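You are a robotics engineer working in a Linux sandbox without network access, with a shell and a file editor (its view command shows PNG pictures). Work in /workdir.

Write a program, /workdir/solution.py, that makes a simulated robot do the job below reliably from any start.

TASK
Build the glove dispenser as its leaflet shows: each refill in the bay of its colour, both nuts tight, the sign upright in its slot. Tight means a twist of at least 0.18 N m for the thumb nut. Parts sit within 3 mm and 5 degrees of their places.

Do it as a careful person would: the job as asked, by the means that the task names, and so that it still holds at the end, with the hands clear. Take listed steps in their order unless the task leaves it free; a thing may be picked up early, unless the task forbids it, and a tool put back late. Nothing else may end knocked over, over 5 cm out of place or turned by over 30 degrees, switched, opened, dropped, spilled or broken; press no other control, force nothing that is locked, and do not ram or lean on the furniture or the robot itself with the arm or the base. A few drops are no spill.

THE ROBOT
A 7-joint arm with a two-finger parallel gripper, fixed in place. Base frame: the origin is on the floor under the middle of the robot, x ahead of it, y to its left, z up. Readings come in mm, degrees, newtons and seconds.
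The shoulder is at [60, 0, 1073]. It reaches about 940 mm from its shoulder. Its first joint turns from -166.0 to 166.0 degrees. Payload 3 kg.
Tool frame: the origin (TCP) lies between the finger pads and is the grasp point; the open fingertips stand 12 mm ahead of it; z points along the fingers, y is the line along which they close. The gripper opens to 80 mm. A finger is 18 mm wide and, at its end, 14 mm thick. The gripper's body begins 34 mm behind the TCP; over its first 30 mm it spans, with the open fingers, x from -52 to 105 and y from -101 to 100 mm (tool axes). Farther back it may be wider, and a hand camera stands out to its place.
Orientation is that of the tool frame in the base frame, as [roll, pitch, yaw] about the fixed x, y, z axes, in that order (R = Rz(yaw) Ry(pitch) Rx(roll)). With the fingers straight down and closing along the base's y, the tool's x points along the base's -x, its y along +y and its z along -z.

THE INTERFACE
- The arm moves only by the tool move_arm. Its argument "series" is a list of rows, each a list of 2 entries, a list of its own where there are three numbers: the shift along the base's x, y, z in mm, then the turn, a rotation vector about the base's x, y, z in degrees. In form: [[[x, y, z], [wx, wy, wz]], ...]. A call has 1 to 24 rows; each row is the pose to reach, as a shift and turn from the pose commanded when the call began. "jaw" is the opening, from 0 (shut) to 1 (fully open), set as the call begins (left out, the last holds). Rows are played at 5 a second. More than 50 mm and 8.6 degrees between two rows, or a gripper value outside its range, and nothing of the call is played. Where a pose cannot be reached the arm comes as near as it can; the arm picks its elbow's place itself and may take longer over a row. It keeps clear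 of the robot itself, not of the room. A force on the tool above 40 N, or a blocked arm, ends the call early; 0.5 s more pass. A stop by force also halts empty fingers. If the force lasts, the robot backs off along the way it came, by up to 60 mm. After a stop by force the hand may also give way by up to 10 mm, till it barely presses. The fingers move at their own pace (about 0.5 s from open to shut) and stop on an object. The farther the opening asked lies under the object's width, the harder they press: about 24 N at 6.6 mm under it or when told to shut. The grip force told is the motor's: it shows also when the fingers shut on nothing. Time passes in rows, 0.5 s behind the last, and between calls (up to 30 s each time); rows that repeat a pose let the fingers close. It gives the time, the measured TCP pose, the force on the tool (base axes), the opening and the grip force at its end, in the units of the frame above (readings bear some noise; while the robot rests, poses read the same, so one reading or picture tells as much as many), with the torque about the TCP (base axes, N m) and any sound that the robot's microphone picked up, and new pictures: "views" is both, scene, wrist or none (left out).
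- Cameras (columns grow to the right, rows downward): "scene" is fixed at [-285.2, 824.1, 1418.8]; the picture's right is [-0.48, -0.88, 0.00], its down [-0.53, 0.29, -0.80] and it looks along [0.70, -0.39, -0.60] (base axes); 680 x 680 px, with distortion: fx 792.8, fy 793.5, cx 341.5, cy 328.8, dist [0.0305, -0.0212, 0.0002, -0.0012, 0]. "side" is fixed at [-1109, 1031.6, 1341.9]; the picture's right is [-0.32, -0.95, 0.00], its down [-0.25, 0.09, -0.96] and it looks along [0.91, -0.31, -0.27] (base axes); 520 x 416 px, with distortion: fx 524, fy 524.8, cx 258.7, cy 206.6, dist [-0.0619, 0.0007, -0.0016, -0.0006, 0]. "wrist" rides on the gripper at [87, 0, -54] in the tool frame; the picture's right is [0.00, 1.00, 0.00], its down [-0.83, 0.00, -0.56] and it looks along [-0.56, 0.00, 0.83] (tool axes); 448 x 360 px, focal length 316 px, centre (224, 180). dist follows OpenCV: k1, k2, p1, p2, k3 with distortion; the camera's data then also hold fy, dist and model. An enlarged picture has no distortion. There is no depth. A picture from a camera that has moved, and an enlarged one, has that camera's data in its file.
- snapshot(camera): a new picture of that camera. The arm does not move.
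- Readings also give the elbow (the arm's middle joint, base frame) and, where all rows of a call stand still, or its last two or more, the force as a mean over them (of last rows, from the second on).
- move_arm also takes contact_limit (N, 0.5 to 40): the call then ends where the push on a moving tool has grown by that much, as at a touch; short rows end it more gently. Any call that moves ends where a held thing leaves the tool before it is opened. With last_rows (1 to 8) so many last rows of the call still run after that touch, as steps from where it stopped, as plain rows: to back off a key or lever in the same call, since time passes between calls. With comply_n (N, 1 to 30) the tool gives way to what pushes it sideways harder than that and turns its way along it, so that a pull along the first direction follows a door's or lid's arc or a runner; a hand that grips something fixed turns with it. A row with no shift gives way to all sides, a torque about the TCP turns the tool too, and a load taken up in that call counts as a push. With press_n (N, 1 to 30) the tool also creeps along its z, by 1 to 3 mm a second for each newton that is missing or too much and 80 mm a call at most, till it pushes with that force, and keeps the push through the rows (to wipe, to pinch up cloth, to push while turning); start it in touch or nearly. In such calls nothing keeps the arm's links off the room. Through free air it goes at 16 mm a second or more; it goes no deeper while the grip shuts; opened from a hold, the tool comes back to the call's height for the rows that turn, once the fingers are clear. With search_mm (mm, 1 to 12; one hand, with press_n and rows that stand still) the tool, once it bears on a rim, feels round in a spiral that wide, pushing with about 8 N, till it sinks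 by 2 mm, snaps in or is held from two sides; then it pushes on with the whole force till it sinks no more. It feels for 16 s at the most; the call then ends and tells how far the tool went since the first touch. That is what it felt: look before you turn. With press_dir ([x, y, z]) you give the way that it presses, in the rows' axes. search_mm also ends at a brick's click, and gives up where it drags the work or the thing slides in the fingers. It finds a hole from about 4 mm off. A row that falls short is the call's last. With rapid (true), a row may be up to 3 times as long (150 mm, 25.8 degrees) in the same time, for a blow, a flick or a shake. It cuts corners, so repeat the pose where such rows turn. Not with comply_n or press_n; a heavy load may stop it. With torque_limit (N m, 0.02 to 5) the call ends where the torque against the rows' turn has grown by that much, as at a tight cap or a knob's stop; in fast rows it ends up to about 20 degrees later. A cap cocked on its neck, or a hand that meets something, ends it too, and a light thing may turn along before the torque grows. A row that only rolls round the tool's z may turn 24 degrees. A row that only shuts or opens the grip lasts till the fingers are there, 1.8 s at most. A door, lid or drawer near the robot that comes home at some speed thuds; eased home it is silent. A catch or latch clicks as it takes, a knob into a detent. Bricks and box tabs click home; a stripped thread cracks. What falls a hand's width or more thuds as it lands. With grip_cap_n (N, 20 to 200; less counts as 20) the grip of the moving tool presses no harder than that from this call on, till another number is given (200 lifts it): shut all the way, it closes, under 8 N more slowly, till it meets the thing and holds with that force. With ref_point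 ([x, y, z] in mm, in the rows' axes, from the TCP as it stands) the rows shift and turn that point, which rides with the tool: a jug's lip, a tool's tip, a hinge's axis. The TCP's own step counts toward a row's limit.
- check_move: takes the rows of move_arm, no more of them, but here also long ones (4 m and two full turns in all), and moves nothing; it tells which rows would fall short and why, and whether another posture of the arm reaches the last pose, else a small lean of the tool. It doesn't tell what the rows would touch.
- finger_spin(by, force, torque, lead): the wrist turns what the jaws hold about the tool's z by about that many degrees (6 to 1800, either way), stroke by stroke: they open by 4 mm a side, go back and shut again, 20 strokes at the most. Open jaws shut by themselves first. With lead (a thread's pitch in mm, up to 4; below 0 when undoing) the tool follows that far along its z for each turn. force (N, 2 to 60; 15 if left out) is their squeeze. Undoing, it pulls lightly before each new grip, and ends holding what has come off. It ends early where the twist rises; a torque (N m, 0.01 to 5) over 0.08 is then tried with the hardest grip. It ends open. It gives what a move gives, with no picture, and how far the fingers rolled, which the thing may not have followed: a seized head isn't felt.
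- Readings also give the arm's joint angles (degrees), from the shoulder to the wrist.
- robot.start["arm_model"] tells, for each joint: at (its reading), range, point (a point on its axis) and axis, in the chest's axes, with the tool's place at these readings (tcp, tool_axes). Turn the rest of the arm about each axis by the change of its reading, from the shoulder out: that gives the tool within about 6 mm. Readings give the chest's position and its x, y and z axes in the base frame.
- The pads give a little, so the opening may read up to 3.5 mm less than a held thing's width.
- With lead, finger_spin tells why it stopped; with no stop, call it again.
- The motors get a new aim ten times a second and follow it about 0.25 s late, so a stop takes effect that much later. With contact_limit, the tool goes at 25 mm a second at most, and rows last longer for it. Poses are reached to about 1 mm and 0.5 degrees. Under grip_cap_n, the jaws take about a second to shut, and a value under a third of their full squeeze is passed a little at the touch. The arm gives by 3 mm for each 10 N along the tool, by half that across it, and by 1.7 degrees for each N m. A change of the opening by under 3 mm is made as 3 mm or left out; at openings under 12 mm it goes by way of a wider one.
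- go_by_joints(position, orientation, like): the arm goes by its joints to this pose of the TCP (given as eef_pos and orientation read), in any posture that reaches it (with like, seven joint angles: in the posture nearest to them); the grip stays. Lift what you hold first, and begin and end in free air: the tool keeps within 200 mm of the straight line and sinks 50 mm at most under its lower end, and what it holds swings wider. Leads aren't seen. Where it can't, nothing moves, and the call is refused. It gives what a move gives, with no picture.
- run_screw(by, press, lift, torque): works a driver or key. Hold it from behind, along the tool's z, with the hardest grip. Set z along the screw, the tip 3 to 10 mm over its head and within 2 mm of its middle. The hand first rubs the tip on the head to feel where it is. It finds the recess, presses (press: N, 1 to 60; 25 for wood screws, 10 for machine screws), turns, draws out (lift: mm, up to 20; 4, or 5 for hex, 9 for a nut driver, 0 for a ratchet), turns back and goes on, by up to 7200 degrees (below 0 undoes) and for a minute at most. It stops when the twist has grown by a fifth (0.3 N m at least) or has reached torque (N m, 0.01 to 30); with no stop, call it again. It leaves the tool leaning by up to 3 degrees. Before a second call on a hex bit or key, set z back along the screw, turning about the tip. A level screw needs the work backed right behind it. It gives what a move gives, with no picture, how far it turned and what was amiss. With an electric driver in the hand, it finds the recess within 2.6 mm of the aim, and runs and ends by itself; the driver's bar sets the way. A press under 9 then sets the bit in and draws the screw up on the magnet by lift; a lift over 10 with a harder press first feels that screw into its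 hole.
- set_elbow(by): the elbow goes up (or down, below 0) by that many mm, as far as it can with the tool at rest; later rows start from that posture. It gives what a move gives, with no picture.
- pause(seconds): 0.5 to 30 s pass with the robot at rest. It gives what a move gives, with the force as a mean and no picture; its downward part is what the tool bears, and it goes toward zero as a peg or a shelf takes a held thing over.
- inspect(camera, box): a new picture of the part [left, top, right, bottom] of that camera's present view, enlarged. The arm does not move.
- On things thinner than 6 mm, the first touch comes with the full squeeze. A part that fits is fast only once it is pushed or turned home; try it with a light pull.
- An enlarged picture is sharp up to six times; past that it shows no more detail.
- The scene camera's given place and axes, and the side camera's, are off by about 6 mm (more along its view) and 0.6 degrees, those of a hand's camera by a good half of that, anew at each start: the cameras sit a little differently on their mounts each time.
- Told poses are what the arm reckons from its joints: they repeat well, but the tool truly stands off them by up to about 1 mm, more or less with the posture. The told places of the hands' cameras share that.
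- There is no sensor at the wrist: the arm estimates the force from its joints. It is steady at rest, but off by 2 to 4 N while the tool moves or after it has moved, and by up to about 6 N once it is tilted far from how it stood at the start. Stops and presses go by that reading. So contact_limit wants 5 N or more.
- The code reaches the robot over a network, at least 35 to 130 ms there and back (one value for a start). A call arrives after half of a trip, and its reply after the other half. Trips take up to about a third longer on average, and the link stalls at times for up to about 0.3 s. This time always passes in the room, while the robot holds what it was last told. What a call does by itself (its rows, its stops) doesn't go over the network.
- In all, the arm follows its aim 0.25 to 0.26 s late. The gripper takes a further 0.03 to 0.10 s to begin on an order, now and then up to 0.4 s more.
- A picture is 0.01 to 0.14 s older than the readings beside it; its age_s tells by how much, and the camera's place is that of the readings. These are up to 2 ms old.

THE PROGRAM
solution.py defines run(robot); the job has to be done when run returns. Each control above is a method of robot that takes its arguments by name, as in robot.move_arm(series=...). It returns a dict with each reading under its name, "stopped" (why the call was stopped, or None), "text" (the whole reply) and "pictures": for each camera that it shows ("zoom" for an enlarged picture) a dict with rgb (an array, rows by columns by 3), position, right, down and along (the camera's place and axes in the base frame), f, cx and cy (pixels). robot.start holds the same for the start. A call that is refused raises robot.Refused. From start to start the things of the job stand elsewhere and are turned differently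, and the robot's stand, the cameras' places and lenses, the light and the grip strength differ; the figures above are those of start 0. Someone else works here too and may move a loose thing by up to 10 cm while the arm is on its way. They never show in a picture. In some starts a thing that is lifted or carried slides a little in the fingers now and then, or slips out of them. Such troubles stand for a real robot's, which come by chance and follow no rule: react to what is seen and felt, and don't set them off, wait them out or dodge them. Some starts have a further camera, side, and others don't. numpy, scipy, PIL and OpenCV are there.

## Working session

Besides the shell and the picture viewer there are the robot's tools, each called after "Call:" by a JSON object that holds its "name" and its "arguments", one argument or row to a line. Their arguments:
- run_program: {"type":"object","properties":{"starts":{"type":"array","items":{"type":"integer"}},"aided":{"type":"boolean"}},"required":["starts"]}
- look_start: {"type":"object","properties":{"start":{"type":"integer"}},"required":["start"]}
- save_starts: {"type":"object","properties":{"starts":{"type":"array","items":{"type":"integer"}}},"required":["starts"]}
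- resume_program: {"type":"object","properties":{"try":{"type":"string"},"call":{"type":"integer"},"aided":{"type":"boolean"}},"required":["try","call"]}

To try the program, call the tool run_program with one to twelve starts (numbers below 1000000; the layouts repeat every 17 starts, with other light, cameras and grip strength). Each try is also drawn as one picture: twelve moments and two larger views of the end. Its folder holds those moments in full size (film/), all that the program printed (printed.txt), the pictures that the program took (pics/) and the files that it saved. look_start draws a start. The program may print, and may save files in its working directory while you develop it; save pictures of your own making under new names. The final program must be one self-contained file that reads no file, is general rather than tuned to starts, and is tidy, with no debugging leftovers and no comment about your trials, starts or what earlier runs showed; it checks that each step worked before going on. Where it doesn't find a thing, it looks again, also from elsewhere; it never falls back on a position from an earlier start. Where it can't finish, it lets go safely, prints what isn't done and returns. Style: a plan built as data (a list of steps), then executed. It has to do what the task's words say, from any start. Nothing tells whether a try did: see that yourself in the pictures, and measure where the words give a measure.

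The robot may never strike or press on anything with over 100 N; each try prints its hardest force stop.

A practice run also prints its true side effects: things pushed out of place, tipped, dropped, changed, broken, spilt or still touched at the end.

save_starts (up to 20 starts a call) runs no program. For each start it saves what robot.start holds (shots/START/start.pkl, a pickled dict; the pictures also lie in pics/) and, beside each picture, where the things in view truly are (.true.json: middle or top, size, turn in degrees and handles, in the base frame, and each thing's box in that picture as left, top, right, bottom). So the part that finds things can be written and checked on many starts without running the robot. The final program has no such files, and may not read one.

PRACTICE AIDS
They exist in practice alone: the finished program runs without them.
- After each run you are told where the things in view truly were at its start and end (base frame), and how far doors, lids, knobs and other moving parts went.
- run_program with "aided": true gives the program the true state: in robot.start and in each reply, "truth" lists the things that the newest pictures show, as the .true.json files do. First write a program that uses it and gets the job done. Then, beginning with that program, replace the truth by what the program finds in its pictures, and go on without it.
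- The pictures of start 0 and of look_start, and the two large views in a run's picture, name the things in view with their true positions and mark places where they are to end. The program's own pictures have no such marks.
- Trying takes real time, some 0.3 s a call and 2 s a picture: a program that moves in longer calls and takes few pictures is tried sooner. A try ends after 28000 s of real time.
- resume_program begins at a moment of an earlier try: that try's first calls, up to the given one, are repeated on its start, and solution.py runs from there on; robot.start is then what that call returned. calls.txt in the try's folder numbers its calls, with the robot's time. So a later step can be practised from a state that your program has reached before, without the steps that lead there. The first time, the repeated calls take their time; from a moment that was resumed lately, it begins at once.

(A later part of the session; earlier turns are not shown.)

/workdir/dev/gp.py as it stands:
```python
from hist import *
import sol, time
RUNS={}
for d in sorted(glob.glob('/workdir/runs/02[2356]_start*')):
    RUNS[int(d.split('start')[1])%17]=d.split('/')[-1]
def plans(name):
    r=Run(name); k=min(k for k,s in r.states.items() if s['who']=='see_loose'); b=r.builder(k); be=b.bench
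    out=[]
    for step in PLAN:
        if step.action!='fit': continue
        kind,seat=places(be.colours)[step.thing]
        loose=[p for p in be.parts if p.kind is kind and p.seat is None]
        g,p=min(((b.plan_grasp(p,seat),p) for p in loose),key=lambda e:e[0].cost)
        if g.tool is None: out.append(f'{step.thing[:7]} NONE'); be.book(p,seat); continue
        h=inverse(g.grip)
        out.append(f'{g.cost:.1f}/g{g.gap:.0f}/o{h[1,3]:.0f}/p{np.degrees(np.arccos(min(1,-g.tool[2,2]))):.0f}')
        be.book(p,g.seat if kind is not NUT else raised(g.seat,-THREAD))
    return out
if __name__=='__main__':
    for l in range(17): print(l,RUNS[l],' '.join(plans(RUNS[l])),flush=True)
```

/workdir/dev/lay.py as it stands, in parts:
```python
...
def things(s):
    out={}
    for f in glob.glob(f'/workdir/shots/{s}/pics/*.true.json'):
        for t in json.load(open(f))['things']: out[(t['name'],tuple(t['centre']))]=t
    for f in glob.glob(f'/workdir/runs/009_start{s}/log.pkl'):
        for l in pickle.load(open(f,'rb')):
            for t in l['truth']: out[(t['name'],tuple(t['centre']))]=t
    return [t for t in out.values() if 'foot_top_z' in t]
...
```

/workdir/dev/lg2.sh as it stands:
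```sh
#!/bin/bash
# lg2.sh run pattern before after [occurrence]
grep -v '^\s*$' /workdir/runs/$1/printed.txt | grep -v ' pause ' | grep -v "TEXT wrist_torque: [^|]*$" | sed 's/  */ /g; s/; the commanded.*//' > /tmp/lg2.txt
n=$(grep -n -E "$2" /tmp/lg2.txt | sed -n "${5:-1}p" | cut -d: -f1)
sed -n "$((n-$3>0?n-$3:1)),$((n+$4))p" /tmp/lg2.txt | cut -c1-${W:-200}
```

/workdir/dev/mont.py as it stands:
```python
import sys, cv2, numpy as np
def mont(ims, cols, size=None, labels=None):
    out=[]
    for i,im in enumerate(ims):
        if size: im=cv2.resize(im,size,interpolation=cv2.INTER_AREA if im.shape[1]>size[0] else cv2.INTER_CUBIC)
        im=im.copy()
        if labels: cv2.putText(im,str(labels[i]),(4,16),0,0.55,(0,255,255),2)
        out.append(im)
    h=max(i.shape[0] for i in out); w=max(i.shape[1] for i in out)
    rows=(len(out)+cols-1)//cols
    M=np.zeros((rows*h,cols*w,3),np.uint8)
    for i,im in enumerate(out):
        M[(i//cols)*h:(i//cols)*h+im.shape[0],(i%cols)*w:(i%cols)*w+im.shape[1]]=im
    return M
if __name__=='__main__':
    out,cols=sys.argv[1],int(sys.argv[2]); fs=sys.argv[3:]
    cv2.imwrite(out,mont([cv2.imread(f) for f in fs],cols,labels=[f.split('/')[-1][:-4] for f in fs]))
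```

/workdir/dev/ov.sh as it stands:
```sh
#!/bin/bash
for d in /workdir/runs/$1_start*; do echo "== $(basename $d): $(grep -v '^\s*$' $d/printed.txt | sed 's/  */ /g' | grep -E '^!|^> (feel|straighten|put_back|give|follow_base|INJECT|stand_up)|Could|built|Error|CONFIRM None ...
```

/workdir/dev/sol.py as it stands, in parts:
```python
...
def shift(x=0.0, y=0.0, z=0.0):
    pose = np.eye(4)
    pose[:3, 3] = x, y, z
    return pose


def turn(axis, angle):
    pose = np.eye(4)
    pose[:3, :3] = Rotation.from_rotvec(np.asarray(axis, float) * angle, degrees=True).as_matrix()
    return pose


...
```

```bash
cd /workdir/dev; cat > gp2.py <<'EOF'
from gp import *
def old():
    spans = (((-21, 21), (-102, 102), (-130, -35)), ((-53, -21), (-18, 18), (-85, -43)),
             ((72, 106), (-15, 15), (-80, -34)), ((21, 80), (-8, 8), (-105, -66)),
             ((-26, 26), (-90, 90), (-165, -110)))
    boxes = [(shift(*np.mean(span, 1)), np.ptp(span, axis=1) / 2) for span in spans]
    wrist = [(turn(Z, angle) @ shift(z=-180), np.array([44.0, 18.0, 70.0])) for angle in (0, 45, 90, 135)]
    return boxes + wrist
sol.body_boxes=old
for l in range(17): print(l,RUNS[l],' '.join(plans(RUNS[l])),flush=True)
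EOF
python gp2.py; grep -h "GRASP thumb" ../runs/025_start18/printed.txt ../runs/022_start1/printed.txt; grep -h "GRASP keeper" ../runs/026_start34/printed.txt ../runs/026_start28/printed.txt ../runs/025_start19/printed.txt
```

```text
0 026_start34 0.2/g36/o0/p0 0.7/g36/o0/p7 2.1/g58/o14/p7 1.2/g52/o14/p0 0.7/g58/o-0/p0 3.4/g78/o42/p7 0.2/g44/o0/p0 1.3/g44/o0/p0 0.2/g22/o14/p0
1 025_start18 0.7/g36/o0/p7 0.7/g36/o0/p7 3.1/g52/o28/p20 1.5/g52/o0/p7 0.7/g58/o-0/p0 1.0/g42/o50/p0 1.2/g44/o0/p0 right t NONE 0.2/g22/o14/p0
2 025_start19 0.2/g36/o0/p0 0.7/g36/o0/p7 2.1/g52/o-0/p14 1.2/g52/o14/p0 0.7/g58/o-0/p0 2.3/g54/o50/p0 0.2/g44/o0/p0 1.6/g44/o0/p0 0.2/g22/o14/p0
3 025_start20 0.2/g36/o0/p0 0.3/g36/o0/p0 0.9/g52/o-0/p0 0.8/g52/o-0/p0 0.7/g58/o-0/p0 0.6/g42/o42/p0 0.2/g44/o0/p0 0.2/g44/o0/p0 0.2/g22/o14/p0
4 025_start21 0.2/g36/o0/p0 0.2/g36/o0/p0 1.0/g52/o-0/p0 0.8/g52/o-0/p0 0.7/g58/o-0/p0 1.0/g42/o50/p0 0.2/g44/o0/p0 1.9/g44/o0/p0 0.2/g22/o14/p0
5 025_start22 0.6/g36/o0/p0 0.2/g36/o0/p0 1.2/g52/o-0/p0 0.8/g52/o-0/p0 0.7/g58/o-0/p0 0.6/g42/o42/p0 0.7/g44/o0/p0 0.2/g44/o0/p0 0.2/g22/o14/p0
6 026_start23 0.2/g36/o0/p0 0.7/g36/o0/p7 1.4/g52/o0/p7 0.8/g52/o-0/p0 1.5/g58/o28/p0 1.0/g42/o50/p0 0.2/g44/o0/p0 1.2/g44/o0/p0 0.2/g22/o14/p0
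7 026_start24 0.7/g36/o0/p7 1.3/g36/o0/p7 1.8/g52/o14/p7 1.2/g52/o14/p0 0.7/g58/o-0/p0 1.0/g42/o50/p0 0.2/g44/o0/p0 2.0/g44/o0/p0 0.2/g22/o14/p0
8 026_start25 0.7/g36/o0/p7 0.7/g36/o0/p7 2.5/g52/o0/p20 1.9/g52/o-0/p14 1.2/g58/o0/p7 1.0/g42/o50/p0 0.2/g44/o0/p0 1.6/g44/o0/p0 0.2/g22/o14/p0
9 026_start26 0.2/g36/o0/p0 0.2/g36/o0/p0 1.0/g48/o-0/p0 0.8/g52/o-0/p0 1.1/g58/o14/p0 1.0/g42/o50/p0 0.2/g44/o0/p0 1.7/g44/o0/p0 0.2/g22/o14/p0
10 026_start27 0.2/g36/o0/p0 0.2/g36/o0/p0 0.8/g52/o-0/p0 1.0/g52/o-0/p0 0.7/g58/o-0/p0 1.0/g42/o50/p0 0.2/g44/o0/p0 1.3/g44/o0/p0 0.2/g22/o14/p0
11 026_start28 0.2/g36/o0/p0 0.2/g36/o0/p0 1.3/g52/o0/p7 0.9/g52/o-0/p0 0.7/g58/o-0/p0 2.2/g66/o42/p0 0.2/g44/o0/p0 0.2/g44/o0/p0 0.2/g22/o14/p0
12 026_start29 0.2/g36/o0/p0 0.2/g36/o0/p0 2.6/g52/o0/p16 1.0/g48/o-0/p0 0.7/g58/o-0/p0 1.0/g42/o50/p0 0.2/g44/o0/p0 1.3/g44/o0/p0 0.2/g22/o14/p0
13 026_start30 0.2/g36/o0/p0 0.7/g36/o0/p7 2.5/g52/o14/p14 1.4/g52/o0/p8 1.0/g58/o-0/p0 1.4/g42/o50/p0 0.2/g44/o0/p0 1.5/g44/o0/p0 0.2/g22/o14/p0
14 026_start31 0.2/g36/o0/p0 0.7/g36/o0/p7 1.8/g52/o14/p7 0.8/g52/o-0/p0 1.6/g58/o28/p0 1.1/g42/o42/p7 0.2/g44/o0/p0 2.6/g44/o0/p0 0.2/g22/o14/p0
15 026_start32 0.7/g36/o0/p7 0.7/g36/o0/p7 0.9/g52/o-0/p0 0.8/g52/o-0/p0 0.7/g58/o-0/p0 1.0/g42/o50/p0 0.2/g44/o0/p0 1.6/g44/o0/p0 0.2/g22/o14/p0
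16 026_start33 0.4/g36/o0/p0 0.7/g36/o0/p7 1.7/g52/o0/p8 1.1/g52/o-0/p0 0.7/g58/o-0/p0 1.4/g42/o42/p0 0.2/g44/o0/p0 1.5/g44/o0/p0 1.3/g22/o14/p14
 GRASP thumb nut cost 1.21 gap 44.0 grip [-0.   0.   9.5] pitch 0 posture [251.25 -33.74] [216.91  65.82]
 GRASP thumb nut cost 10.00 
 GRASP thumb nut cost 1.21 gap 44.0 grip [-0.   0.   9.5] pitch 0 posture [251.25 -33.74] [216.91  65.82]
 GRASP thumb nut cost 2.00 gap 44.0 grip [-0.   0.   9.5] pitch 0 posture [248.91  56.28] [216.91  65.82]
 GRASP thumb nut cost 1.13 gap 44.0 grip [-0.   0.   9.5] pitch 0 posture [ 251.45 -123.65] [216.91  65.82]
 GRASP thumb nut cost 1.95 gap 44.0 grip [-0.   0.   9.5] pitch 0 posture [248.76  56.48] [216.91  65.82]
 GRASP thumb nut cost 10.00 
 GRASP thumb nut cost 10.00 
 GRASP thumb nut cost 0.17 gap 44.0 grip [-0.   0.   9.5] pitch 0 posture [306.38  67.19] [  33.57 -133.89]
 GRASP thumb nut cost 0.17 gap 44.0 grip [-0.   0.   9.5] pitch 0 posture [306.38  67.19] [  33.57 -133.89]
 GRASP thumb nut cost 0.17 gap 44.0 grip [-0.   0.   9.5] pitch 0 posture [308.24  67.26] [  33.57 -133.89]
 GRASP thumb nut cost 1.22 gap 44.0 grip [-0.   0.   9.5] pitch 0 posture [ 249.58 -123.47] [ 218.34 -104.63]
 GRASP thumb nut cost 0.17 gap 44.0 grip [-0.   0.   9.5] pitch 0 posture [306.12  67.39] [ 218.34 -104.63]
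 GRASP thumb nut cost 0.17 gap 44.0 grip [-0.   0.   9.5] pitch 0 posture [306.12  67.39] [ 218.34 -104.63]
 GRASP thumb nut cost 0.17 gap 44.0 grip [-0.   0.   9.5] pitch 0 posture [306.47  67.39] [ 218.34 -104.63]
 GRASP thumb nut cost 1.78 gap 44.0 grip [-0.   0.   9.5] pitch 0 posture [ 249.58 -123.47] [217.78  -4.72]
 GRASP thumb nut cost 0.17 gap 44.0 grip [-0.   0.   9.5] pitch 0 posture [ 221.98 -134.64] [217.78  35.28]
 GRASP thumb nut cost 0.17 gap 44.0 grip [-0.   0.   9.5] pitch 0 posture [ 221.98 -134.64] [217.78  35.28]
 GRASP thumb nut cost 0.17 gap 44.0 grip [-0.   0.   9.5] pitch 0 posture [ 221.73 -104.53] [217.78  35.28]
 GRASP thumb nut cost 0.17 gap 44.0 grip [-0.   0.   9.5] pitch 0 posture [ 221.31 -104.54] [217.78  35.28]
 GRASP thumb nut cost 1.22 gap 44.0 grip [-0.   0.   9.5] pitch 0 posture [ 249.58 -123.47] [217.78  35.28]
 GRASP keeper bar cost 3.47 gap 78.0 grip [ 0.   42.   10.17] pitch 7 posture [189.5   -7.73] [159.77 -87.85]
 GRASP keeper bar cost 3.47 gap 78.0 grip [ 0.   42.   10.17] pitch 7 posture [189.5   -7.73] [159.77 -87.85]
 GRASP keeper bar cost 3.43 gap 78.0 grip [ 0.   42.   10.17] pitch 7 posture [188.78  -7.4 ] [159.77 -87.85]
 GRASP keeper bar cost 2.18 gap 66.0 grip [ 0. 42.  9.] pitch 0 posture [247.32   4.69] [158.71 -71.84]
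 GRASP keeper bar cost 2.18 gap 66.0 grip [ 0. 42.  9.] pitch 0 posture [247.32   4.69] [158.71 -71.84]
 GRASP keeper bar cost 2.14 gap 66.0 grip [ 0. 42.  9.] pitch 0 posture [248.14   4.87] [158.71 -71.84]
 GRASP keeper bar cost 2.26 gap 54.0 grip [ 0. 50.  9.] pitch 0 posture [175.38 -25.89] [189.48 -88.7 ]
 GRASP keeper bar cost 2.26 gap 54.0 grip [ 0. 50.  9.] pitch 0 posture [175.38 -25.89] [189.48 -88.7 ]
 GRASP keeper bar cost 2.05 gap 54.0 grip [ 0. 50.  9.] pitch 0 posture [175.43 -25.64] [189.48 -88.7 ]
```

```bash
cd /workdir; dev/ov.sh 025 10; dev/ov.sh 026 10; grep -n -E "GRASP thumb|^> fit|^!|built|Could" runs/025_start18/printed.txt | cut -c1-170 | tail -22
```

```text
== 025_start11: > feel_round|4 ! insert: the sign does not go into its place|> stand_upright sign|The dispenser is built.|
== 025_start12: > straighten|> stand_upright sign|The dispenser is built.|
== 025_start13: ! insert: the green refill does not go into its place|! insert: the keeper bar does not go into its place|> stand_upright sign|The dispenser is built.|
== 025_start14: > stand_upright sign|The dispenser is built.|
== 025_start15: 2 ! surround: no room to take the thumb nut|> stand_upright sign|The dispenser is built.|
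== 025_start16: 8 ! survey: nowhere to be seen: sign|> give_up|Could not find the parts: nowhere to be seen: sign.|
== 025_start18: ! surround: the orange refill is not where it was|! surround: no room to take the thumb nut|> stand_upright sign|The dispenser is built.|
== 025_start19: > straighten|> feel_round|STOP#273|> stand_upright sign|The dispenser is built.|
== 025_start20: > straighten|> stand_upright sign|! fit: the sign does not sit in its place|7 ! survey: nowhere to be seen: sign|> give_up|Could not fit the sign: nowhere to be seen: sign.|
== 025_start21: 8 ! tighten: the thumb nut does not sit in its place|> give_up|Could not tighten the left thumb nut: the thumb nut does not sit in its place.|
== 025_start22: ! surround: the blue refill is not where it was|7 ! surround: no room to take the blue refill|> give_up|Could not fit the blue refill: no room to take the blue refill.|
== 025_start9: 2 ! insert: the keeper bar does not go into its place|> straighten|6 ! insert: the sign does not go into its place|> stand_upright sign|The dispenser is built.|
== 026_start23: 2 > straighten|The dispenser is built.|
== 026_start24: ! insert: stopped in row 2: the held thing left the tool|! line_up: stopped in row 3: the held thing left the tool|> straighten|3 > feel_round|The dispenser is built.|
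== 026_start25: The dispenser is built.|
== 026_start26: STOP#362|! follow_nut: BaseMoved the thumb nut is not where it was|> follow_base|The dispenser is built.|
== 026_start27: > straighten|! surround: the green refill is not where it was|The dispenser is built.|
== 026_start28: The dispenser is built.|
== 026_start29: > straighten|> feel_round|> straighten|! line_up: stopped in row 5: the held thing left the tool|! line_up: stopped in row 4: the held thing left the tool|! take: stopped in row 5: the held thing left the tool|The dispenser is built.|
== 026_start30: ! surround: the fingers met something on their way round the thumb nut|The dispenser is built.|
== 026_start31: > straighten|The dispenser is built.|
== 026_start32: ! line_up: stopped in row 4: the held thing left the tool|The dispenser is built.|
== 026_start33: ! line_up: stopped in row 9: the held thing left the tool|4 ! survey: nowhere to be seen: cheek|3 ! survey: the arm fell short|> give_up|Could not fit the right cheek: the arm fell short.|
== 026_start34: STOP#273|> feel_round|The dispenser is built.|
282:> fit green refill
346:> fit orange refill
358:! surround: Trouble the orange refill is not where it was
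362:> fit orange refill
452:> fit keeper bar
528:> fit left thumb nut
531: GRASP thumb nut cost 1.21 gap 44.0 grip [-0.   0.   9.5] pitch 0 posture [251.25 -33.74] [216.91  65.82]
532: GRASP thumb nut cost 10.00 
535: GRASP thumb nut cost 1.21 gap 44.0 grip [-0.   0.   9.5] pitch 0 posture [251.25 -33.74] [216.91  65.82]
541: GRASP thumb nut cost 2.00 gap 44.0 grip [-0.   0.   9.5] pitch 0 posture [248.91  56.28] [216.91  65.82]
548: GRASP thumb nut cost 1.13 gap 44.0 grip [-0.   0.   9.5] pitch 0 posture [ 251.45 -123.65] [216.91  65.82]
555: GRASP thumb nut cost 1.95 gap 44.0 grip [-0.   0.   9.5] pitch 0 posture [248.76  56.48] [216.91  65.82]
683:> fit right thumb nut
686: GRASP thumb nut cost 10.00 
689: GRASP thumb nut cost 10.00 
690:! surround: Trouble no room to take the thumb nut
694:> fit right thumb nut
714: GRASP thumb nut cost 0.17 gap 44.0 grip [-0.   0.   9.5] pitch 0 posture [306.38  67.19] [  33.57 -133.89]
717: GRASP thumb nut cost 0.17 gap 44.0 grip [-0.   0.   9.5] pitch 0 posture [306.38  67.19] [  33.57 -133.89]
723: GRASP thumb nut cost 0.17 gap 44.0 grip [-0.   0.   9.5] pitch 0 posture [308.24  67.26] [  33.57 -133.89]
862:> fit sign
964:The dispenser is built.
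```

```bash
cd /workdir; dev/lg2.sh 027_start0 "GRASP keeper" 2 60
```

```text
> survey
 PARTS [('keeper bar', [622.1, 353.6, 727.1]), ('thumb nut', [626.2, 246.5, 730.7]), ('thumb nut', [577.7, 210.8, 730.5]), ('sign', [724.5, 313.7, 789.9])]
 GRASP keeper bar cost 4.34 gap 72.0 grip [ 0. 58. 10.17] pitch 7 posture [203.97 -7.28] [160.85 -89.04]
> surround keeper bar
 GRASP keeper bar cost 4.34 gap 72.0 grip [ 0. 58. 10.17] pitch 7 posture [203.97 -7.28] [160.85 -89.04]
 #439 t596 move_a 6 [[127.7, -117.7, -61.2], [10.8, -13.3, -5.7]] {'jaw': 1.0} -> [586.3, 304.2, 892.1] F[1.3, 0.6, 0.5] g79.9/0.1 q7 -7.1 ez 1337 
 #440 t598 move_a 4 [[0.1, 0.2, -94.8], [0.4, 0.0, 0.0]] {'jaw': 1.0} -> [586.5, 304.6, 797.8] F[0.9, 0.3, -1.5] g79.9/0.1 q7 -7.2 ez 1292 
 FIT69 see_loose x1 sup 0.94 col 0.89 seen 1.00 moved [ 1.85 0.14 0.43 -0.1 -0.06 0.13] at [620.88 354.96 727.52] yaw 126.91 pics [442]
 GRASP keeper bar cost 3.88 gap 78.0 grip [ 0. 42. 9.] pitch 0 posture [ 89.35 -182.85] [158.5 -84.81]
 #443 t601 move_a 5 [[0.0, 0.0, 93.5], [0.0, 0.0, 0.0]] -> [586.1, 304.1, 890.9] F[2.3, 0.5, -1.6] g79.9/0.1 q7 -7.1 ez 1336 
 TRUE glue stick [1041.0, 373.0, 768.0] -25.0 0
 #444 t607 move_a 23 [[50.6, 79.6, 0.5], [-8.0, -3.8, 158.3]] {'jaw': 1.0} -> [637.1, 383.4, 891.4] F[0.0, -2.2, 0.2] g79.9/0.1 q7 -149.0 ez 1264 
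 #445 t608 move_a 4 [[6.9, 10.9, 0.1], [0.4, -0.8, 21.6]] {'jaw': 1.0} -> [644.3, 395.1, 891.4] F[0.6, -0.5, 0.4] g79.9/0.1 q7 -168.5 ez 1252 
 #446 t609 move_a 4 [[-0.6, -0.5, -94.9], [0.0, 0.1, -0.2]] {'jaw': 1.0} -> [643.6, 394.3, 797.0] F[1.7, -1.1, 0.5] g79.9/0.1 q7 -166.1 ez 1206 
 FIT70 see_loose x9 sup 0.81 col 1.00 seen 0.82 moved [-0.6 0.05 0.63 -0.04 0.06 0.01] at [621.2 354.45 728.15] yaw 126.92 pics [448]
 GRASP keeper bar cost 4.02 gap 78.0 grip [ 0. 42. 9.] pitch 0 posture [ 89.5 -182.91] [158.5 -84.81]
 #449 t613 move_a 4 [[0.4, -0.1, -44.0], [0.1, 0.1, 0.4]] {'jaw': 0.97} -> [643.9, 394.3, 752.6] F[2.3, 0.1, -0.1] g79.9/0.0 q7 -166.7 ez 1180 
 FIT71 see_loose x1 sup 0.93 col 1.00 seen 0.60 moved [ 0.52 0.26 -0.82 -0.04 -0.02 -0.16] at [620.69 354.71 727.33] yaw 126.76 pics [451]
 #452 t615 move_a 4 [[-0.0, -0.0, -16.5], [0.0, 0.0, 0.0]] {'contact_limit': 7} -> [644.2, 394.1, 736.4] F[2.1, -0.2, 0.3] g79.9/0.0 q7 -166.5 ez 1170 
> take keeper bar
 TRUE keeper bar [610.0, 367.0, 729.0] 36.0 0
 TRUE gloves sign [739.0, 299.0, 791.0] 36.0 0
 TRUE thumb nut [635.0, 230.0, 731.0] -54.0 0
 TRUE thumb nut [586.0, 195.0, 731.0] -55.0 0
 TRUE dispenser fittings tray [660.0, 298.0, 729.0] -54.0 0
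 #453 t621 move_a 2 [[0.0, 0.0, 0.0], [0.0, 0.0, 0.0]] {'jaw': 0.0} -> [643.3, 395.2, 736.4] F[0.6, 2.2, 1.6] g27.0/24.6 q7 -166.1 ez 1170 
! take: Trouble the fingers missed the keeper bar
> recover
 #455 t623 move_a 2 [[0.0, 0.0, 0.0], [0.0, 0.0, 0.0]] {'jaw': 0.49} -> [643.7, 393.9, 736.5] F[1.4, -0.2, -1.2] g38.9/0.0 q7 -166.6 ez 1170 
 #456 t628 move_a 20 [[0.0, 0.0, 154.0], [0.0, 0.0, 0.0]] -> [643.5, 393.9, 889.9] F[1.9, 0.4, -0.6] g38.9/0.1 q7 -168.9 ez 1253 
 #457 t629 set_el {'by': 200} -> [643.9, 393.9, 890.3] F[1.5, 0.3, -0.8] g38.9/0.0 q7 -171.9 ez 1259 
 TEXT wrist_torque: [0.11, 0.19, -0.2] | out of reach, approached as far as the arm can: row 1
> fit keeper bar
> survey
 #458 t634 move_a 23 [[-68.6, -66.9, 114.6], [-12.5, -12.9, -161.7]] {'jaw': 1.0} -> [575.1, 327.6, 1004.4] F[0.0, 0.1, 0.1] g79.9/0.2 q7 -18.5 ez 1338 
 #459 t635 move_a 4 [[-9.4, -9.1, 15.6], [-1.2, 1.2, -22.2]] {'jaw': 1.0} -> [565.7, 318.3, 1019.8] F[2.9, -1.7, -0.4] g79.9/0.0 q7 -0.1 ez 1343 
> confirm thumb nut
 #462 t639 move_a 6 [[40.6, -157.3, 10.5], [1.7, -1.4, 34.6]] {'jaw': 1.0} -> [606.3, 160.5, 1031.5] F[1.7, -0.7, -1.1] g79.9/0.0 q7 -43.8 ez 1369 
 CONFIRM [634.32 231.85 730.9 ]
> confirm thumb nut
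 #466 t643 move_a 3 [[-50.4, -34.0, -1.5], [0.0, 0.2, -1.3]] {'jaw': 1.0} -> [555.5, 126.8, 1028.8] F[0.5, -0.1, 0.0] g79.9/0.1 q7 -43.6 ez 1388 
 CONFIRM [585.34 196.84 731.39]
 #470 t647 move_a 7 [[109.9, 157.0, -8.2], [-1.7, 1.3, -40.3]] {'jaw': 1.0} -> [665.6, 284.1, 1020.6] F[1.3, -0.2, -1.0] g79.9/0.1 q7 -1.6 ez 1288 
 PARTS [('keeper bar', [609.8, 368.5, 726.7]), ('thumb nut', [634.3, 231.8, 730.9]), ('thumb nut', [585.3, 196.8, 731.4]), ('sign', [735.4, 298.0, 790.2])]
 GRASP keeper bar cost 1.83 gap 42.0 grip [ 0. 58. 9.] pitch 0 posture [ 74.15 -181.72] [159.74 -86.23]
> surround keeper bar
 GRASP keeper bar cost 1.83 gap 42.0 grip [ 0. 58. 9.] pitch 0 posture [ 74.15 -181.72] [159.74 -86.23]
 #473 t654 move_a 23 [[-7.3, 100.2, -108.7], [16.8, 4.8, 160.3]] {'jaw': 1.0} -> [658.6, 384.6, 911.9] F[2.4, -0.6, 0.2] g79.9/0.0 q7 -143.7 ez 1268 
 #474 t656 move_a 5 [[-1.3, 18.2, -19.8], [-0.8, 2.1, 29.3]] {'jaw': 1.0} -> [657.6, 402.6, 892.5] F[0.0, -0.6, -0.6] g79.9/0.1 q7 -170.4 ez 1243 
 #475 t657 move_a 4 [[-0.7, -0.2, -96.8], [0.0, -0.4, -0.2]] {'jaw': 1.0} -> [656.8, 402.3, 795.6] F[2.1, -0.7, -1.0] g79.9/0.1 q7 -168.0 ez 1197 
 FIT72 see_loose x1 sup 1.00 col 1.00 seen 0.79 moved [ 1.52 0.82 -0.69 0.08 0.08 0.01] at [608.27 369.27 726. ] yaw 125.72 pics [478]
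 GRASP keeper bar cost 1.83 gap 42.0 grip [ 0. 58. 9.] pitch 0 posture [ 74.85 -181.61] [159.74 -86.23]
 #479 t661 move_a 4 [[-1.5, 0.9, -44.9], [-0.1, 0.2, 0.3]] {'jaw': 0.53} -> [655.0, 403.4, 750.9] F[0.0, 0.4, -1.0] g42.1/0.1 q7 -167.8 ez 1169 
 FIT73 see_loose x1 sup 1.00 col 0.73 seen 0.53 moved [ 0.06 -0.12 0.69 -0.23 0.01 0.05] at [608.33 369.39 726.68] yaw 125.77 pics [481]
 #482 t663 move_a 2 [[0.0, 0.0, 0.0], [0.2, -0.0, -0.0]] -> [655.0, 403.3, 751.0] F[0.1, 0.8, -1.1] g42.1/0.1 q7 -167.8 ez 1169 
 #483 t664 move_a 2 [[0.0, 0.0, 0.0], [0.2, -0.0, -0.0]] -> [654.9, 403.2, 751.1] F[0.3, 0.8, -1.6] g42.1/0.1 q7 -167.8 ez 1170 
 #484 t665 move_a 2 [[0.3, 0.1, 0.0], [0.0, 0.0, 0.0]] -> [654.9, 403.2, 751.0] F[0.3, 0.7, -1.8] g42.1/0.1 q7 -167.8 ez 1170 
 #485 t666 move_a 2 [[0.3, 0.1, 0.0], [0.0, 0.0, 0.0]] -> [654.9, 403.2, 751.0] F[0.4, 0.8, -1.7] g42.1/0.0 q7 -167.8 ez 1170 
 #486 t666 move_a 2 [[0.3, 0.1, 0.0], [0.0, 0.0, 0.0]] -> [655.8, 402.7, 750.8] F[0.1, 0.6, -2.0] g42.1/0.0 q7 -167.9 ez 1170 
 #487 t668 move_a 2 [[-0.2, 0.4, 0.0], [0.0, 0.0, 0.0]] -> [656.3, 403.6, 750.7] F[0.3, -0.2, -1.7] g42.1/0.0 q7 -167.9 ez 1169 
 #488 t668 move_a 2 [[-0.5, -0.2, 0.0], [0.0, 0.0, 0.0]] -> [655.4, 404.2, 750.7] F[0.5, -0.1, -1.7] g42.1/0.1 q7 -167.8 ez 1170 
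 #489 t669 move_a 2 [[-0.0, -0.5, 0.0], [0.0, 0.0, 0.0]] -> [654.9, 403.2, 750.8] F[0.7, 0.1, -1.3] g42.1/0.1 q7 -167.8 ez 1170 
 #490 t671 move_a 4 [[-0.0, -0.0, -15.1], [0.0, 0.0, 0.0]] {'contact_limit': 7} -> [655.3, 403.1, 736.4] F[1.6, 0.1, 0.2] g42.1/0.1 q7 -167.7 ez 1160 
```

```bash
cd /workdir; W=170 dev/lg2.sh 026_start34 "GRASP keeper" 2 32; cd dev; python - <<'EOF'
from lay import *
for s in range(17):
    T=things(s); 
    tr=[t for t in T if 'fittings tray' in t['name']]; bar=[t for t in T if t['name']=='keeper bar'][0]; sg=[t for t in T if t['name']=='gloves sign'][0]
    a=np.radians(bar['yaw']); u=np.array([np.cos(a),np.sin(a)]); v=np.array([-u[1],u[0]])
    rel=lambda t:(round(float((np.array(t['centre'][:2])-bar['centre'][:2])@u)),round(float((np.array(t['centre'][:2])-bar['centre'][:2])@v)))
    print(s,'sign',rel(sg),sg['yaw']-bar['yaw'],'tray',[(rel(t),t['size'],t['yaw']-bar['yaw']) for t in tr][:1],'nuts',[rel(t) for t in T if t['name']=='thumb nut'], 'az',round(np.degrees(np.arctan2(bar['centre'][1],bar['centre'][0]-60))-bar['yaw']))
print(set(t['name'] for s in range(17) for t in things(s)))
EOF
```

```text
> survey
 PARTS [('keeper bar', [622.5, 350.8, 727.5]), ('thumb nut', [627.3, 243.4, 731.8]), ('thumb nut', [578.8, 207.7, 731.4]), ('sign', [730.4, 314.9, 789.6])]
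 GRASP keeper bar cost 3.47 gap 78.0 grip [ 0. 42. 10.17] pitch 7 posture [189.5 -7.73] [159.77 -87.85]
> take keeper bar
> surround keeper bar
 GRASP keeper bar cost 3.47 gap 78.0 grip [ 0. 42. 10.17] pitch 7 posture [189.5 -7.73] [159.77 -87.85]
 TRUE pen [1010.0, 289.0, 725.0] -49.0 0
 #281 t353 move_a 6 [[140.7, -108.4, -62.8], [11.0, -13.1, -5.5]] {'jaw': 1.0} -> [600.5, 310.7, 890.6] F[-0.7, 1.1, 0.6] g79.6/0.0 q7 -6.9 ez 1329 
 TRUE glue stick [1041.0, 374.0, 768.0] -25.0 0
 #282 t354 move_a 4 [[-0.6, 0.4, -93.0], [0.2, 0.0, 0.3]] {'jaw': 1.0} -> [599.8, 311.6, 798.1] F[-0.5, -0.1, -1.2] g79.6/0.1 q7 -6.9 ez 1285 
 FIT51 see_loose x1 sup 0.89 col 1.00 seen 0.90 moved [-0.61 -0.88 0.2 -0.18 -0.02 -0.33] at [623.61 350.83 727.65] yaw 126.79 pics [284]
 GRASP keeper bar cost 3.43 gap 78.0 grip [ 0. 42. 10.17] pitch 7 posture [188.78 -7.4 ] [159.77 -87.85]
 TRUE marker pen [1041.0, 307.0, 729.0] -42.0 0
 #285 t358 move_a 4 [[1.1, -0.2, -44.2], [0.2, 0.1, -0.5]] {'jaw': 0.97} -> [600.3, 311.3, 754.3] F[-2.1, 0.4, 0.3] g79.6/0.1 q7 -6.9 ez 1258 
 FIT52 see_loose x1 sup 0.95 col 0.90 seen 0.66 moved [-0.28 -0.15 0.24 0.06 0.19 0.02] at [623.89 350.69 727.89] yaw 126.81 pics [287]
 #288 t360 move_a 2 [[0.4, -0.1, -0.0], [0.0, 0.0, 0.0]] -> [601.5, 311.3, 754.2] F[-1.9, 0.0, 0.3] g79.6/0.0 q7 -6.9 ez 1258 
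 #289 t361 move_a 2 [[-0.3, -0.1, -0.0], [0.0, 0.0, 0.0]] -> [601.0, 311.1, 754.3] F[-1.8, -0.4, -0.3] g79.6/0.0 q7 -6.9 ez 1258 
 #290 t362 move_a 4 [[-0.0, -0.0, -16.2], [0.0, 0.0, 0.0]] {'contact_limit': 7} -> [601.3, 311.1, 737.9] F[-0.8, -0.1, -0.4] g79.6/0.0 q7 -6.8 ez 1247 
 TRUE keeper bar [635.0, 337.0, 729.0] 36.0 0
 #291 t364 move_a 2 [[0.0, 0.0, 0.0], [0.0, 0.0, 0.0]] {'jaw': 0.0} -> [600.5, 310.5, 737.6] F[-0.9, 0.1, -0.4] g23.6/38.5 q7 -6.9 ez 1247 
 TRUE keeper bar [635.0, 337.0, 754.0] 36.0 0
 #292 t366 move_a 5 [[0.0, 0.0, 25.0], [0.0, 0.0, 0.0]] -> [600.6, 311.2, 762.5] F[-0.9, 1.2, -2.6] g23.6/39.5 q7 -6.8 ez 1263 
> line_up
 TRUE keeper bar [635.0, 337.0, 895.0] 36.0 0
 #293 t367 move_a 6 [[0.0, 0.0, 141.5], [0.0, 0.0, 0.0]] -> [600.6, 311.2, 904.2] F[-2.0, 0.8, -2.2] g23.6/39.0 q7 -7.7 ez 1334 
 TRUE keeper bar [448.0, 492.0, 896.0] 132.0 0
 #294 t371 move_a 14 [[-122.7, 147.9, -0.2], [0.1, -0.1, 95.8]] -> [477.4, 459.5, 904.6] F[-1.1, 0.9, -2.0] g23.6/38.3 q7 -82.9 ez 1323 
 TRUE keeper bar [449.0, 491.0, 889.0] 133.0 1
 #295 t372 move_a 2 [[0.5, -0.4, -5.8], [-0.3, -0.1, 0.2]] -> [478.1, 458.8, 898.3] F[-0.6, 1.4, -1.7] g23.6/38.8 q7 -82.8 ez 1320 
 FIT53 see_load x1 sup 0.91 col 1.00 seen 0.48 moved [-0.24 0.06 1.69 -0.69 -0.04 -0.07] at [449.14 490.29 890.06] yaw -137.12 pics [297, 299]
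 FIT54 refit_base x1 sup 0.85 col 0.86 seen 0.23 moved [-0.83 0.64 0.53 0.01 -0. 0.07] at [435.51 479.04 731.6 ] yaw -47.26 pics [297, 298]
 TRUE keeper bar [448.0, 492.0, 845.0] 133.0 1
 #300 t375 move_a 3 [[-0.6, 1.2, -44.1], [-0.1, -0.6, -0.1]] -> [477.5, 460.3, 854.1] F[-0.9, 2.2, -1.8] g23.6/39.3 q7 -81.2 ez 1301 
 FIT55 see_load x1 sup 0.98 col 1.00 seen 0.46 moved [-0.32 0.03 0.77 -0.57 -0.02 -0.02] at [448.91 491.8 846.36] yaw -137.18 pics [302, 304]
 FIT56 refit_base x1 sup 0.83 col 0.50 seen 0.17 moved [-0.21 0.24 -0.44 -0.03 0.04 -0.07] at [435.54 479.36 731.16] yaw -47.33 pics [302, 303]
0 sign (65, -94) 0.0 tray [((0, -48), [200.0, 330.0, 18.0], -90.0)] nuts [(-61, -87), (-121, -87)] az -5
1 sign (65, -93) 0.0 tray [((0, -48), [200.0, 330.0, 18.0], -90.0)] nuts [(-60, -88), (-119, -89)] az 15
2 sign (66, -92) 0.0 tray [((0, -48), [200.0, 330.0, 18.0], -90.0)] nuts [(-60, -88), (-119, -88)] az -23
3 sign (66, -92) 0.0 tray [((0, -48), [200.0, 330.0, 18.0], -90.0)] nuts [(-60, -88), (-119, -89)] az -6
4 sign (66, -93) 0.0 tray [((1, -48), [200.0, 330.0, 18.0], -90.0)] nuts [(-59, -88), (-119, -89)] az -3
5 sign (65, -93) 0.0 tray [((0, -48), [200.0, 330.0, 18.0], -90.0)] nuts [(-60, -88), (-120, -88)] az -9
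6 sign (65, -94) 0.0 tray [((0, -47), [200.0, 330.0, 18.0], -90.0)] nuts [(-60, -87), (-120, -87)] az -11
7 sign (64, -93) 0.0 tray [((0, -48), [200.0, 330.0, 18.0], -90.0)] nuts [(-61, -87), (-122, -87)] az -31
8 sign (65, -93) 0.0 tray [((1, -48), [200.0, 330.0, 18.0], -90.0)] nuts [(-60, -89), (-119, -88)] az -17
9 sign (65, -94) 0.0 tray [((0, -48), [200.0, 330.0, 18.0], -90.0)] nuts [(-60, -88), (-120, -89)] az -15
10 sign (64, -94) 0.0 tray [] nuts [(-60, -88), (-120, -88)] az 4
11 sign (65, -93) 0.0 tray [((0, -48), [200.0, 330.0, 18.0], -90.0)] nuts [(-60, -87), (-120, -87)] az 5
12 sign (65, -93) 0.0 tray [] nuts [(-60, -88), (-120, -88)] az -8
13 sign (65, -92) 0.0 tray [((0, -48), [200.0, 330.0, 18.0], -90.0)] nuts [(-59, -88), (-119, -89)] az -18
14 sign (65, -93) 0.0 tray [] nuts [(-60, -87), (-120, -87)] az -18
15 sign (65, -93) 0.0 tray [] nuts [(-60, -88), (-120, -89)] az -30
16 sign (65, -93) 0.0 tray [] nuts [(-59, -88), (-120, -87)] az -8
{'keeper bar', 'desk organiser', 'side cheek', 'refill tray', 'dispenser base', 'gloves sign', 'glove dispenser leaflet', 'blue glove refill', 'green glove refill', 'thumb nut', 'dispenser fittings tray', 'glue stick', 'pen', 'orange glove refill'}
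```

```bash
cd /workdir; grep -c "^> tighten" runs/027_start*/printed.txt; W=190 dev/lg2.sh 027_start2 "^> tighten" 30 75
```

```text
runs/027_start0/printed.txt:0
runs/027_start1/printed.txt:0
runs/027_start10/printed.txt:0
runs/027_start11/printed.txt:0
runs/027_start2/printed.txt:8
runs/027_start3/printed.txt:8
runs/027_start4/printed.txt:0
runs/027_start5/printed.txt:0
runs/027_start6/printed.txt:0
runs/027_start7/printed.txt:0
runs/027_start8/printed.txt:0
runs/027_start9/printed.txt:0
 TRUE thumb nut [380.0, 552.0, 891.0] 97.0 178
 #754 t1110 move_a 9 [[0.0, 0.0, 68.0], [0.0, 0.0, 0.0]] -> [382.2, 552.1, 896.9] F[2.9, 2.0, -0.2] g24.8/23.8 q7 59.4 ez 1310 
> fit left thumb nut
> line_up
 TRUE thumb nut [442.0, 545.0, 894.0] 97.0 178
 #755 t1111 move_a 3 [[61.1, -7.1, 3.4], [0.0, -0.3, 0.3]] -> [443.7, 544.9, 899.8] F[1.8, 4.6, 1.5] g24.8/23.8 q7 54.9 ez 1292 
 FIT114 see_load x45 sup 0.64 col 1.00 seen 0.83 moved [-0.04 -1.1 -1.22 0.05 -0.18 -0.02] at [442.98 543.47 889.84] yaw 83.68 pics [757, 759]
 FIT115 refit_base x9 sup 0.79 col 0.50 seen 0.33 moved [-0.48 -0.26 -0.12 0.04 0.08 0.1 ] at [425.65 440.96 731.04] yaw -45.98 pics [757, 758]
 TRUE thumb nut [439.0, 546.0, 852.0] 98.0 178
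 #760 t1119 move_a 3 [[-1.8, 0.2, -42.3], [-0.1, -0.1, 0.3]] -> [441.3, 545.5, 858.2] F[1.7, 3.8, 1.3] g24.8/24.1 q7 54.1 ez 1276 
 FIT116 see_load x45 sup 0.67 col 1.00 seen 0.83 moved [-0.33 0. -0.21 0.46 -0.2 -0.02] at [440.86 543.53 847.83] yaw 84.16 pics [763, 765]
 FIT117 refit_base x1 sup 0.85 col 0.50 seen 0.22 moved [-0.05 0.24 0.07 0.01 0.03 0.05] at [425.79 441.16 731.11] yaw -45.93 pics [763, 764]
 FIT118 refine_base x1 sup 0.92 col 0.50 seen 0.05 moved [-0.01 -0.02 0.1 -0. 0. 0. ] at [425.77 441.15 731.21] yaw -45.93 pics [764]
> insert
 TRUE thumb nut [380.0, 552.0, 849.0] 97.0 179
 #766 t1125 move_a 5 [[-59.4, 6.5, -3.0], [-0.3, -0.6, -0.1]] -> [381.9, 552.1, 854.5] F[0.9, 1.5, 1.4] g24.8/24.3 q7 59.3 ez 1293 
 TRUE thumb nut [380.0, 552.0, 845.0] 97.0 179
 #767 t1126 move_a 2 [[-0.0, -0.0, -4.4], [0.0, 0.0, 0.0]] -> [382.0, 552.0, 850.8] F[-0.1, 1.3, 2.1] g24.8/24.2 q7 59.3 ez 1291 
 TRUE thumb nut [380.0, 552.0, 835.0] 97.0 179
 #768 t1128 move_a 5 [[-0.0, -0.0, -9.0], [0.0, 0.0, 0.0]] {'contact_limit': 10} -> [382.0, 552.3, 841.0] F[0.0, 1.5, 1.5] g24.8/23.8 q7 59.1 ez 1287 
 OFF [ 0.35 0.04 2.74 -0. 0.16 0.04]
 OFF [ 0.35 0.04 2.74 -0. 0.16 0.04]
 TRUE thumb nut [380.0, 552.0, 830.0] 97.0 179
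 #769 t1129 move_a 4 [[-0.0, -0.0, -5.7], [0.0, 0.0, 0.0]] {'contact_limit': 10} -> [382.1, 552.2, 836.1] F[0.5, 1.4, 1.9] g24.8/23.9 q7 59.1 ez 1284 
 FIT119 see_load x45 sup 0.69 col 1.00 seen 0.83 moved [ 0.02 -0.48 -0.59 -0.06 0.03 0. ] at [382.13 550.22 825.25] yaw 84.11 pics [771, 772]
 OFF [ 0.28 -0.55 -2.74 -0.06 0.19 0.04]
> let_go
 #773 t1134 move_a 2 [[0.0, 0.0, 0.0], [0.0, 0.0, 0.0]] {'jaw': 0.3} -> [382.1, 552.2, 836.1] F[0.4, 1.5, 1.8] g24.8/24.5 q7 59.1 ez 1284 
 TRUE thumb nut [380.0, 552.0, 823.0] 98.0 180
 #774 t1135 move_a 2 [[0.0, 0.0, 0.0], [0.0, 0.0, 0.0]] {'jaw': 0.47} -> [382.0, 552.2, 836.2] F[0.4, 1.5, 2.0] g37.7/0.2 q7 59.1 ez 1284 
> tighten left thumb nut
 #775 t1136 move_a 2 [[0.0, 0.0, 0.0], [0.0, 0.0, 0.0]] {'jaw': 0.47} -> [382.1, 552.2, 836.1] F[0.4, 1.5, 1.9] g37.7/0.0 q7 59.1 ez 1284 
 #776 t1139 move_a 12 [[0.0, 0.0, 0.0], [15.9, -0.5, 159.3]] -> [382.3, 551.5, 835.2] F[0.8, 2.9, 0.0] g37.7/0.0 q7 -84.6 ez 1271 
> follow_nut thumb nut
 FIT120 see_loose x9 sup 0.43 col 0.51 seen 0.95 moved [ 0.5 -2.87 4.57 0.2 -0.3 -0. ] at [384.47 550.19 832.56] yaw 84.07 pics [779, 780]
! follow_nut: BaseMoved the thumb nut is not where it was
> recover
 #782 t1145 move_a 8 [[0.0, 0.0, 58.9], [0.0, 0.0, 0.0]] -> [381.9, 551.8, 895.0] F[0.7, 3.4, -1.0] g37.7/0.1 q7 -85.7 ez 1298 
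 #783 t1146 set_el {'by': 200} -> [382.2, 552.0, 894.8] F[1.1, 2.0, -0.7] g37.7/0.1 q7 -90.3 ez 1304 
 TEXT wrist_torque: [-0.3, 0.29, 0.02] | out of reach, approached as far as the arm can: row 1 | stops so far: 1, the hardest at 40 N
> follow_base
> find_base
 #784 t1151 move_a 22 [[-385.5, -66.9, 153.7], [-8.0, -1.7, -153.7]] {'jaw': 1.0} -> [-3.0, 485.0, 1048.4] F[-0.3, 3.2, -0.1] g80.0/0.0 q7 91.9 ez 1396 
 SPOT (0.83, np.float64(0.55), array([424.01, 449.27, 722.03]), -46.37)
 #786 t1155 move_a 11 [[346.5, -133.2, -56.2], [-0.2, 0.5, 50.8]] {'jaw': 1.0} -> [343.6, 351.6, 991.8] F[1.7, 1.5, 0.0] g80.0/0.2 q7 -0.4 ez 1398 
 SPOT (0.82, np.float64(0.62), array([425.25, 442.31, 731.15]), -45.95)
> tighten left thumb nut
> surround thumb nut
 GRASP thumb nut cost 0.17 gap 44.0 grip [-0. 0. 9.5] pitch 0 posture [168.74 65.73] [168.74 65.73]
 #790 t1162 move_a 9 [[37.8, 199.6, -94.4], [0.1, -0.6, -57.1]] {'jaw': 1.0} -> [380.9, 551.8, 897.5] F[2.2, 2.4, 0.5] g80.0/0.0 q7 65.7 ez 1315 
 FIT121 see_loose x9 sup 0.70 col 1.00 seen 1.00 moved [-1.09 1.22 -7.36 0.29 0.04 -0. ] at [379.76 550.29 820.55] yaw 84.05 pics [793, 794]
 GRASP thumb nut cost 0.17 gap 44.0 grip [-0. 0. 9.5] pitch 0 posture [169.79 -64.21] [168.74 65.73]
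 #795 t1169 move_a 19 [[-1.2, -1.2, -7.3], [0.4, 0.4, 129.9]] {'jaw': 1.0} -> [380.2, 550.7, 890.6] F[0.7, 1.8, -0.3] g80.0/0.1 q7 -54.6 ez 1308 
 FIT122 see_loose x9 sup 0.69 col 1.00 seen 0.97 moved [ 1.3 -1.59 -1.29 -0.48 0.19 0. ] at [381.47 551.42 819.26] yaw 84.05 pics [797, 798]
 GRASP thumb nut cost 0.17 gap 44.0 grip [-0. 0. 9.5] pitch 0 posture [167.88 -54.29] [168.74 65.73]
 #799 t1173 move_a 4 [[1.3, 0.7, -43.9], [-0.2, -0.5, -9.9]] {'jaw': 0.55} -> [381.3, 551.2, 846.6] F[1.1, 2.7, 0.6] g44.0/0.0 q7 -43.3 ez 1290 
 FIT123 see_loose x9 sup 0.71 col 1.00 seen 0.93 moved [-0.08 -0.04 -0.12 -0.31 -0.06 0. ] at [381.5 551.33 819.13] yaw 84.05 pics [801, 802]
 #803 t1176 move_a 4 [[-0.0, -0.0, -18.1], [0.0, 0.0, 0.0]] {'contact_limit': 7} -> [381.9, 550.9, 828.5] F[1.7, 2.3, 1.4] g44.0/0.1 q7 -42.8 ez 1281 
 #804 t1177 move_a 2 [[0.0, 0.0, 0.0], [0.0, 0.0, 0.0]] {'jaw': 0.47} -> [381.4, 550.8, 828.4] F[1.8, 2.7, 0.8] g38.0/0.1 q7 -42.8 ez 1281 
 #805 t1178 move_a 5 [[0.0, 0.0, 0.0], [-0.2, 0.1, 58.2]] -> [381.0, 551.1, 828.1] F[0.6, 2.4, 0.9] g38.0/0.1 q7 -95.0 ez 1274 
> follow_nut thumb nut
 FIT124 see_loose x9 sup 0.65 col 1.00 seen 0.90 moved [ 0.37 0.6 -0.27 -0.15 0.13 0. ] at [380.95 551.76 818.86] yaw 84.05 pics [807, 808]
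 #809 t1181 move_a 2 [[0.0, 0.0, 0.2], [-0.0, 0.5, 0.0]] -> [381.0, 551.2, 828.2] F[0.8, 2.4, 0.6] g38.0/0.0 q7 -95.4 ez 1273 
 HEIGHT follow_nut -2.8536210693449675
> stands_fast
 #810 t1182 move_a 2 [[0.0, 0.0, 0.0], [0.0, 0.0, 0.0]] {'jaw': 0.0} -> [381.2, 551.3, 828.4] F[1.1, 1.5, 0.5] g24.8/24.0 q7 -95.7 ez 1273 
 TRUE thumb nut [381.0, 552.0, 823.0] 44.0 179
 #811 t1184 move_a 9 [[0.0, 0.0, 0.0], [-0.0, -0.2, -55.0]] -> [381.5, 551.2, 828.5] F[1.1, 2.0, -0.8] g24.8/24.3 q7 -46.2 ez 1281 
 TRUE thumb nut [381.0, 552.0, 823.0] 37.0 179
 #812 t1185 move_a 2 [[0.0, 0.0, 0.0], [-0.0, -0.0, -7.0]] -> [381.4, 551.1, 828.4] F[0.3, 2.1, -0.5] g24.8/24.4 q7 -40.3 ez 1281 
 TRUE thumb nut [381.0, 552.0, 823.0] 30.0 179
 #813 t1186 move_a 2 [[0.0, 0.0, 0.0], [0.0, 0.0, -7.0]] -> [381.3, 551.0, 828.3] F[0.4, 2.3, 0.1] g24.8/24.0 q7 -33.8 ez 1282 
 TRUE thumb nut [381.0, 552.0, 823.0] 23.0 180
 #814 t1187 move_a 2 [[0.0, 0.0, 0.0], [-0.0, -0.0, -7.0]] -> [381.2, 551.0, 828.3] F[0.4, 3.7, 0.8] g24.8/24.2 q7 -27.7 ez 1283 
 TRUE thumb nut [381.0, 552.0, 823.0] 16.0 180
 #815 t1188 move_a 2 [[0.0, 0.0, 0.0], [-0.0, 0.0, -7.0]] -> [381.2, 550.9, 828.3] F[-0.4, 2.6, 1.8] g24.8/24.1 q7 -21.4 ez 1283 
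 TRUE thumb nut [381.0, 552.0, 823.0] 9.0 180
 #816 t1189 move_a 2 [[0.0, 0.0, 0.0], [-0.0, 0.0, -7.0]] -> [381.0, 550.9, 828.3] F[0.5, 3.5, 1.3] g24.8/24.1 q7 -15.4 ez 1284 
 TRUE thumb nut [381.0, 552.0, 823.0] 2.0 180
 #817 t1190 move_a 2 [[0.0, 0.0, 0.0], [-0.0, 0.0, -7.0]] -> [380.9, 550.8, 828.3] F[-0.3, 2.6, 1.0] g24.8/24.1 q7 -8.9 ez 1284 
 TRUE thumb nut [381.0, 552.0, 823.0] -5.0 180
 #818 t1191 move_a 2 [[0.0, 0.0, 0.0], [-0.0, 0.0, -7.0]] -> [380.7, 550.8, 828.3] F[1.1, 2.2, 1.4] g24.8/24.2 q7 -2.6 ez 1285 
 #819 t1192 move_a 2 [[0.0, 0.0, 0.0], [0.0, 0.0, 0.0]] {'jaw': 0.47} -> [380.7, 550.8, 828.3] F[1.5, 2.0, 1.4] g37.7/0.1 q7 -2.6 ez 1285 
 HEIGHT stands_fast False
 #820 t1194 move_a 8 [[0.0, 0.0, 0.0], [0.3, -0.3, 98.4]] -> [381.7, 550.9, 828.9] F[-1.1, 4.0, 0.8] g37.7/0.1 q7 -91.2 ez 1274 
 TRUE thumb nut [380.0, 552.0, 822.0] 173.0 180
 #821 t1202 finger {'by': 180, 'force': 60, 'torque': 0.35, 'lead': 1.0} -> [379.9, 551.5, 828.7] F[1.1, 3.2, 0.6] g39.0/0.0 q7 72.3 ez 1287 
 TEXT mean force: [0.72, 3.31, 0.46] | wrist_torque: [-0.31, 0.21, -0.06] | stops so far: 1, the hardest at 40 N | fingers rolled: 180.0 | strokes: 2
 #822 t1203 move_a 2 [[0.0, 0.0, 0.0], [0.0, 0.0, 0.0]] {'jaw': 0.47} -> [379.9, 551.5, 828.7] F[1.0, 3.3, 0.7] g39.0/0.1 q7 72.3 ez 1287 
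 #823 t1206 move_a 13 [[0.0, 0.0, 0.0], [-0.4, -1.5, 173.3]] -> [379.8, 551.3, 828.9] F[0.4, 2.4, 0.7] g39.0/0.1 q7 -81.2 ez 1272 
> follow_nut thumb nut
 FIT125 see_loose x9 sup 0.69 col 1.00 seen 0.92 moved [-0.7 -0.1 -0.09 -0.33 0.14 0. ] at [380.97 551.06 818.58] yaw 84.05 pics [825, 826]
 #827 t1209 move_a 2 [[0.0, 0.0, -1.0], [-0.6, 0.4, 0.0]] -> [379.4, 551.7, 827.8] F[0.9, 2.3, 1.2] g39.0/0.1 q7 -81.1 ez 1270 
 #828 t1210 move_a 2 [[0.0, 0.0, 0.0], [-0.1, 0.2, 0.0]] -> [379.5, 551.7, 827.8] F[1.0, 1.8, 1.2] g39.0/0.0 q7 -81.5 ez 1270 
 HEIGHT follow_nut -3.136594601559409
> stands_fast
 #829 t1211 move_a 2 [[0.0, 0.0, 0.0], [0.0, 0.0, 0.0]] {'jaw': 0.0} -> [379.5, 552.0, 827.9] F[0.0, 1.7, 3.0] g24.8/24.2 q7 -81.5 ez 1269 
 TRUE thumb nut [380.0, 551.0, 823.0] 118.0 180
 #830 t1213 move_a 9 [[0.0, 0.0, 0.0], [-0.2, -0.1, -55.0]] -> [379.9, 551.8, 828.1] F[2.6, 5.4, -0.2] g24.8/23.7 q7 -32.2 ez 1278 
 TRUE thumb nut [380.0, 551.0, 823.0] 111.0 180
 #831 t1214 move_a 2 [[0.0, 0.0, 0.0], [-0.0, -0.0, -7.0]] -> [380.1, 551.8, 828.0] F[0.3, 3.2, 1.0] g24.8/23.8 q7 -26.3 ez 1279 
 TRUE thumb nut [380.0, 551.0, 823.0] 104.0 180
 #832 t1215 move_a 2 [[0.0, 0.0, 0.0], [-0.0, -0.0, -7.0]] -> [379.9, 551.9, 828.1] F[3.1, 5.2, -0.9] g24.8/23.7 q7 -20.0 ez 1280 
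 #833 t1216 move_a 2 [[0.0, 0.0, 0.0], [-0.0, 0.0, -7.0]] -> [380.0, 551.9, 828.0] F[2.7, 5.6, 0.4] g24.8/23.5 q7 -13.5 ez 1281 
 TRUE thumb nut [380.0, 551.0, 823.0] 90.0 180
 #834 t1217 move_a 2 [[0.0, 0.0, 0.0], [-0.0, 0.0, -7.0]] -> [380.1, 551.8, 828.0] F[2.6, 5.1, 0.9] g24.8/24.2 q7 -7.3 ez 1282 
```

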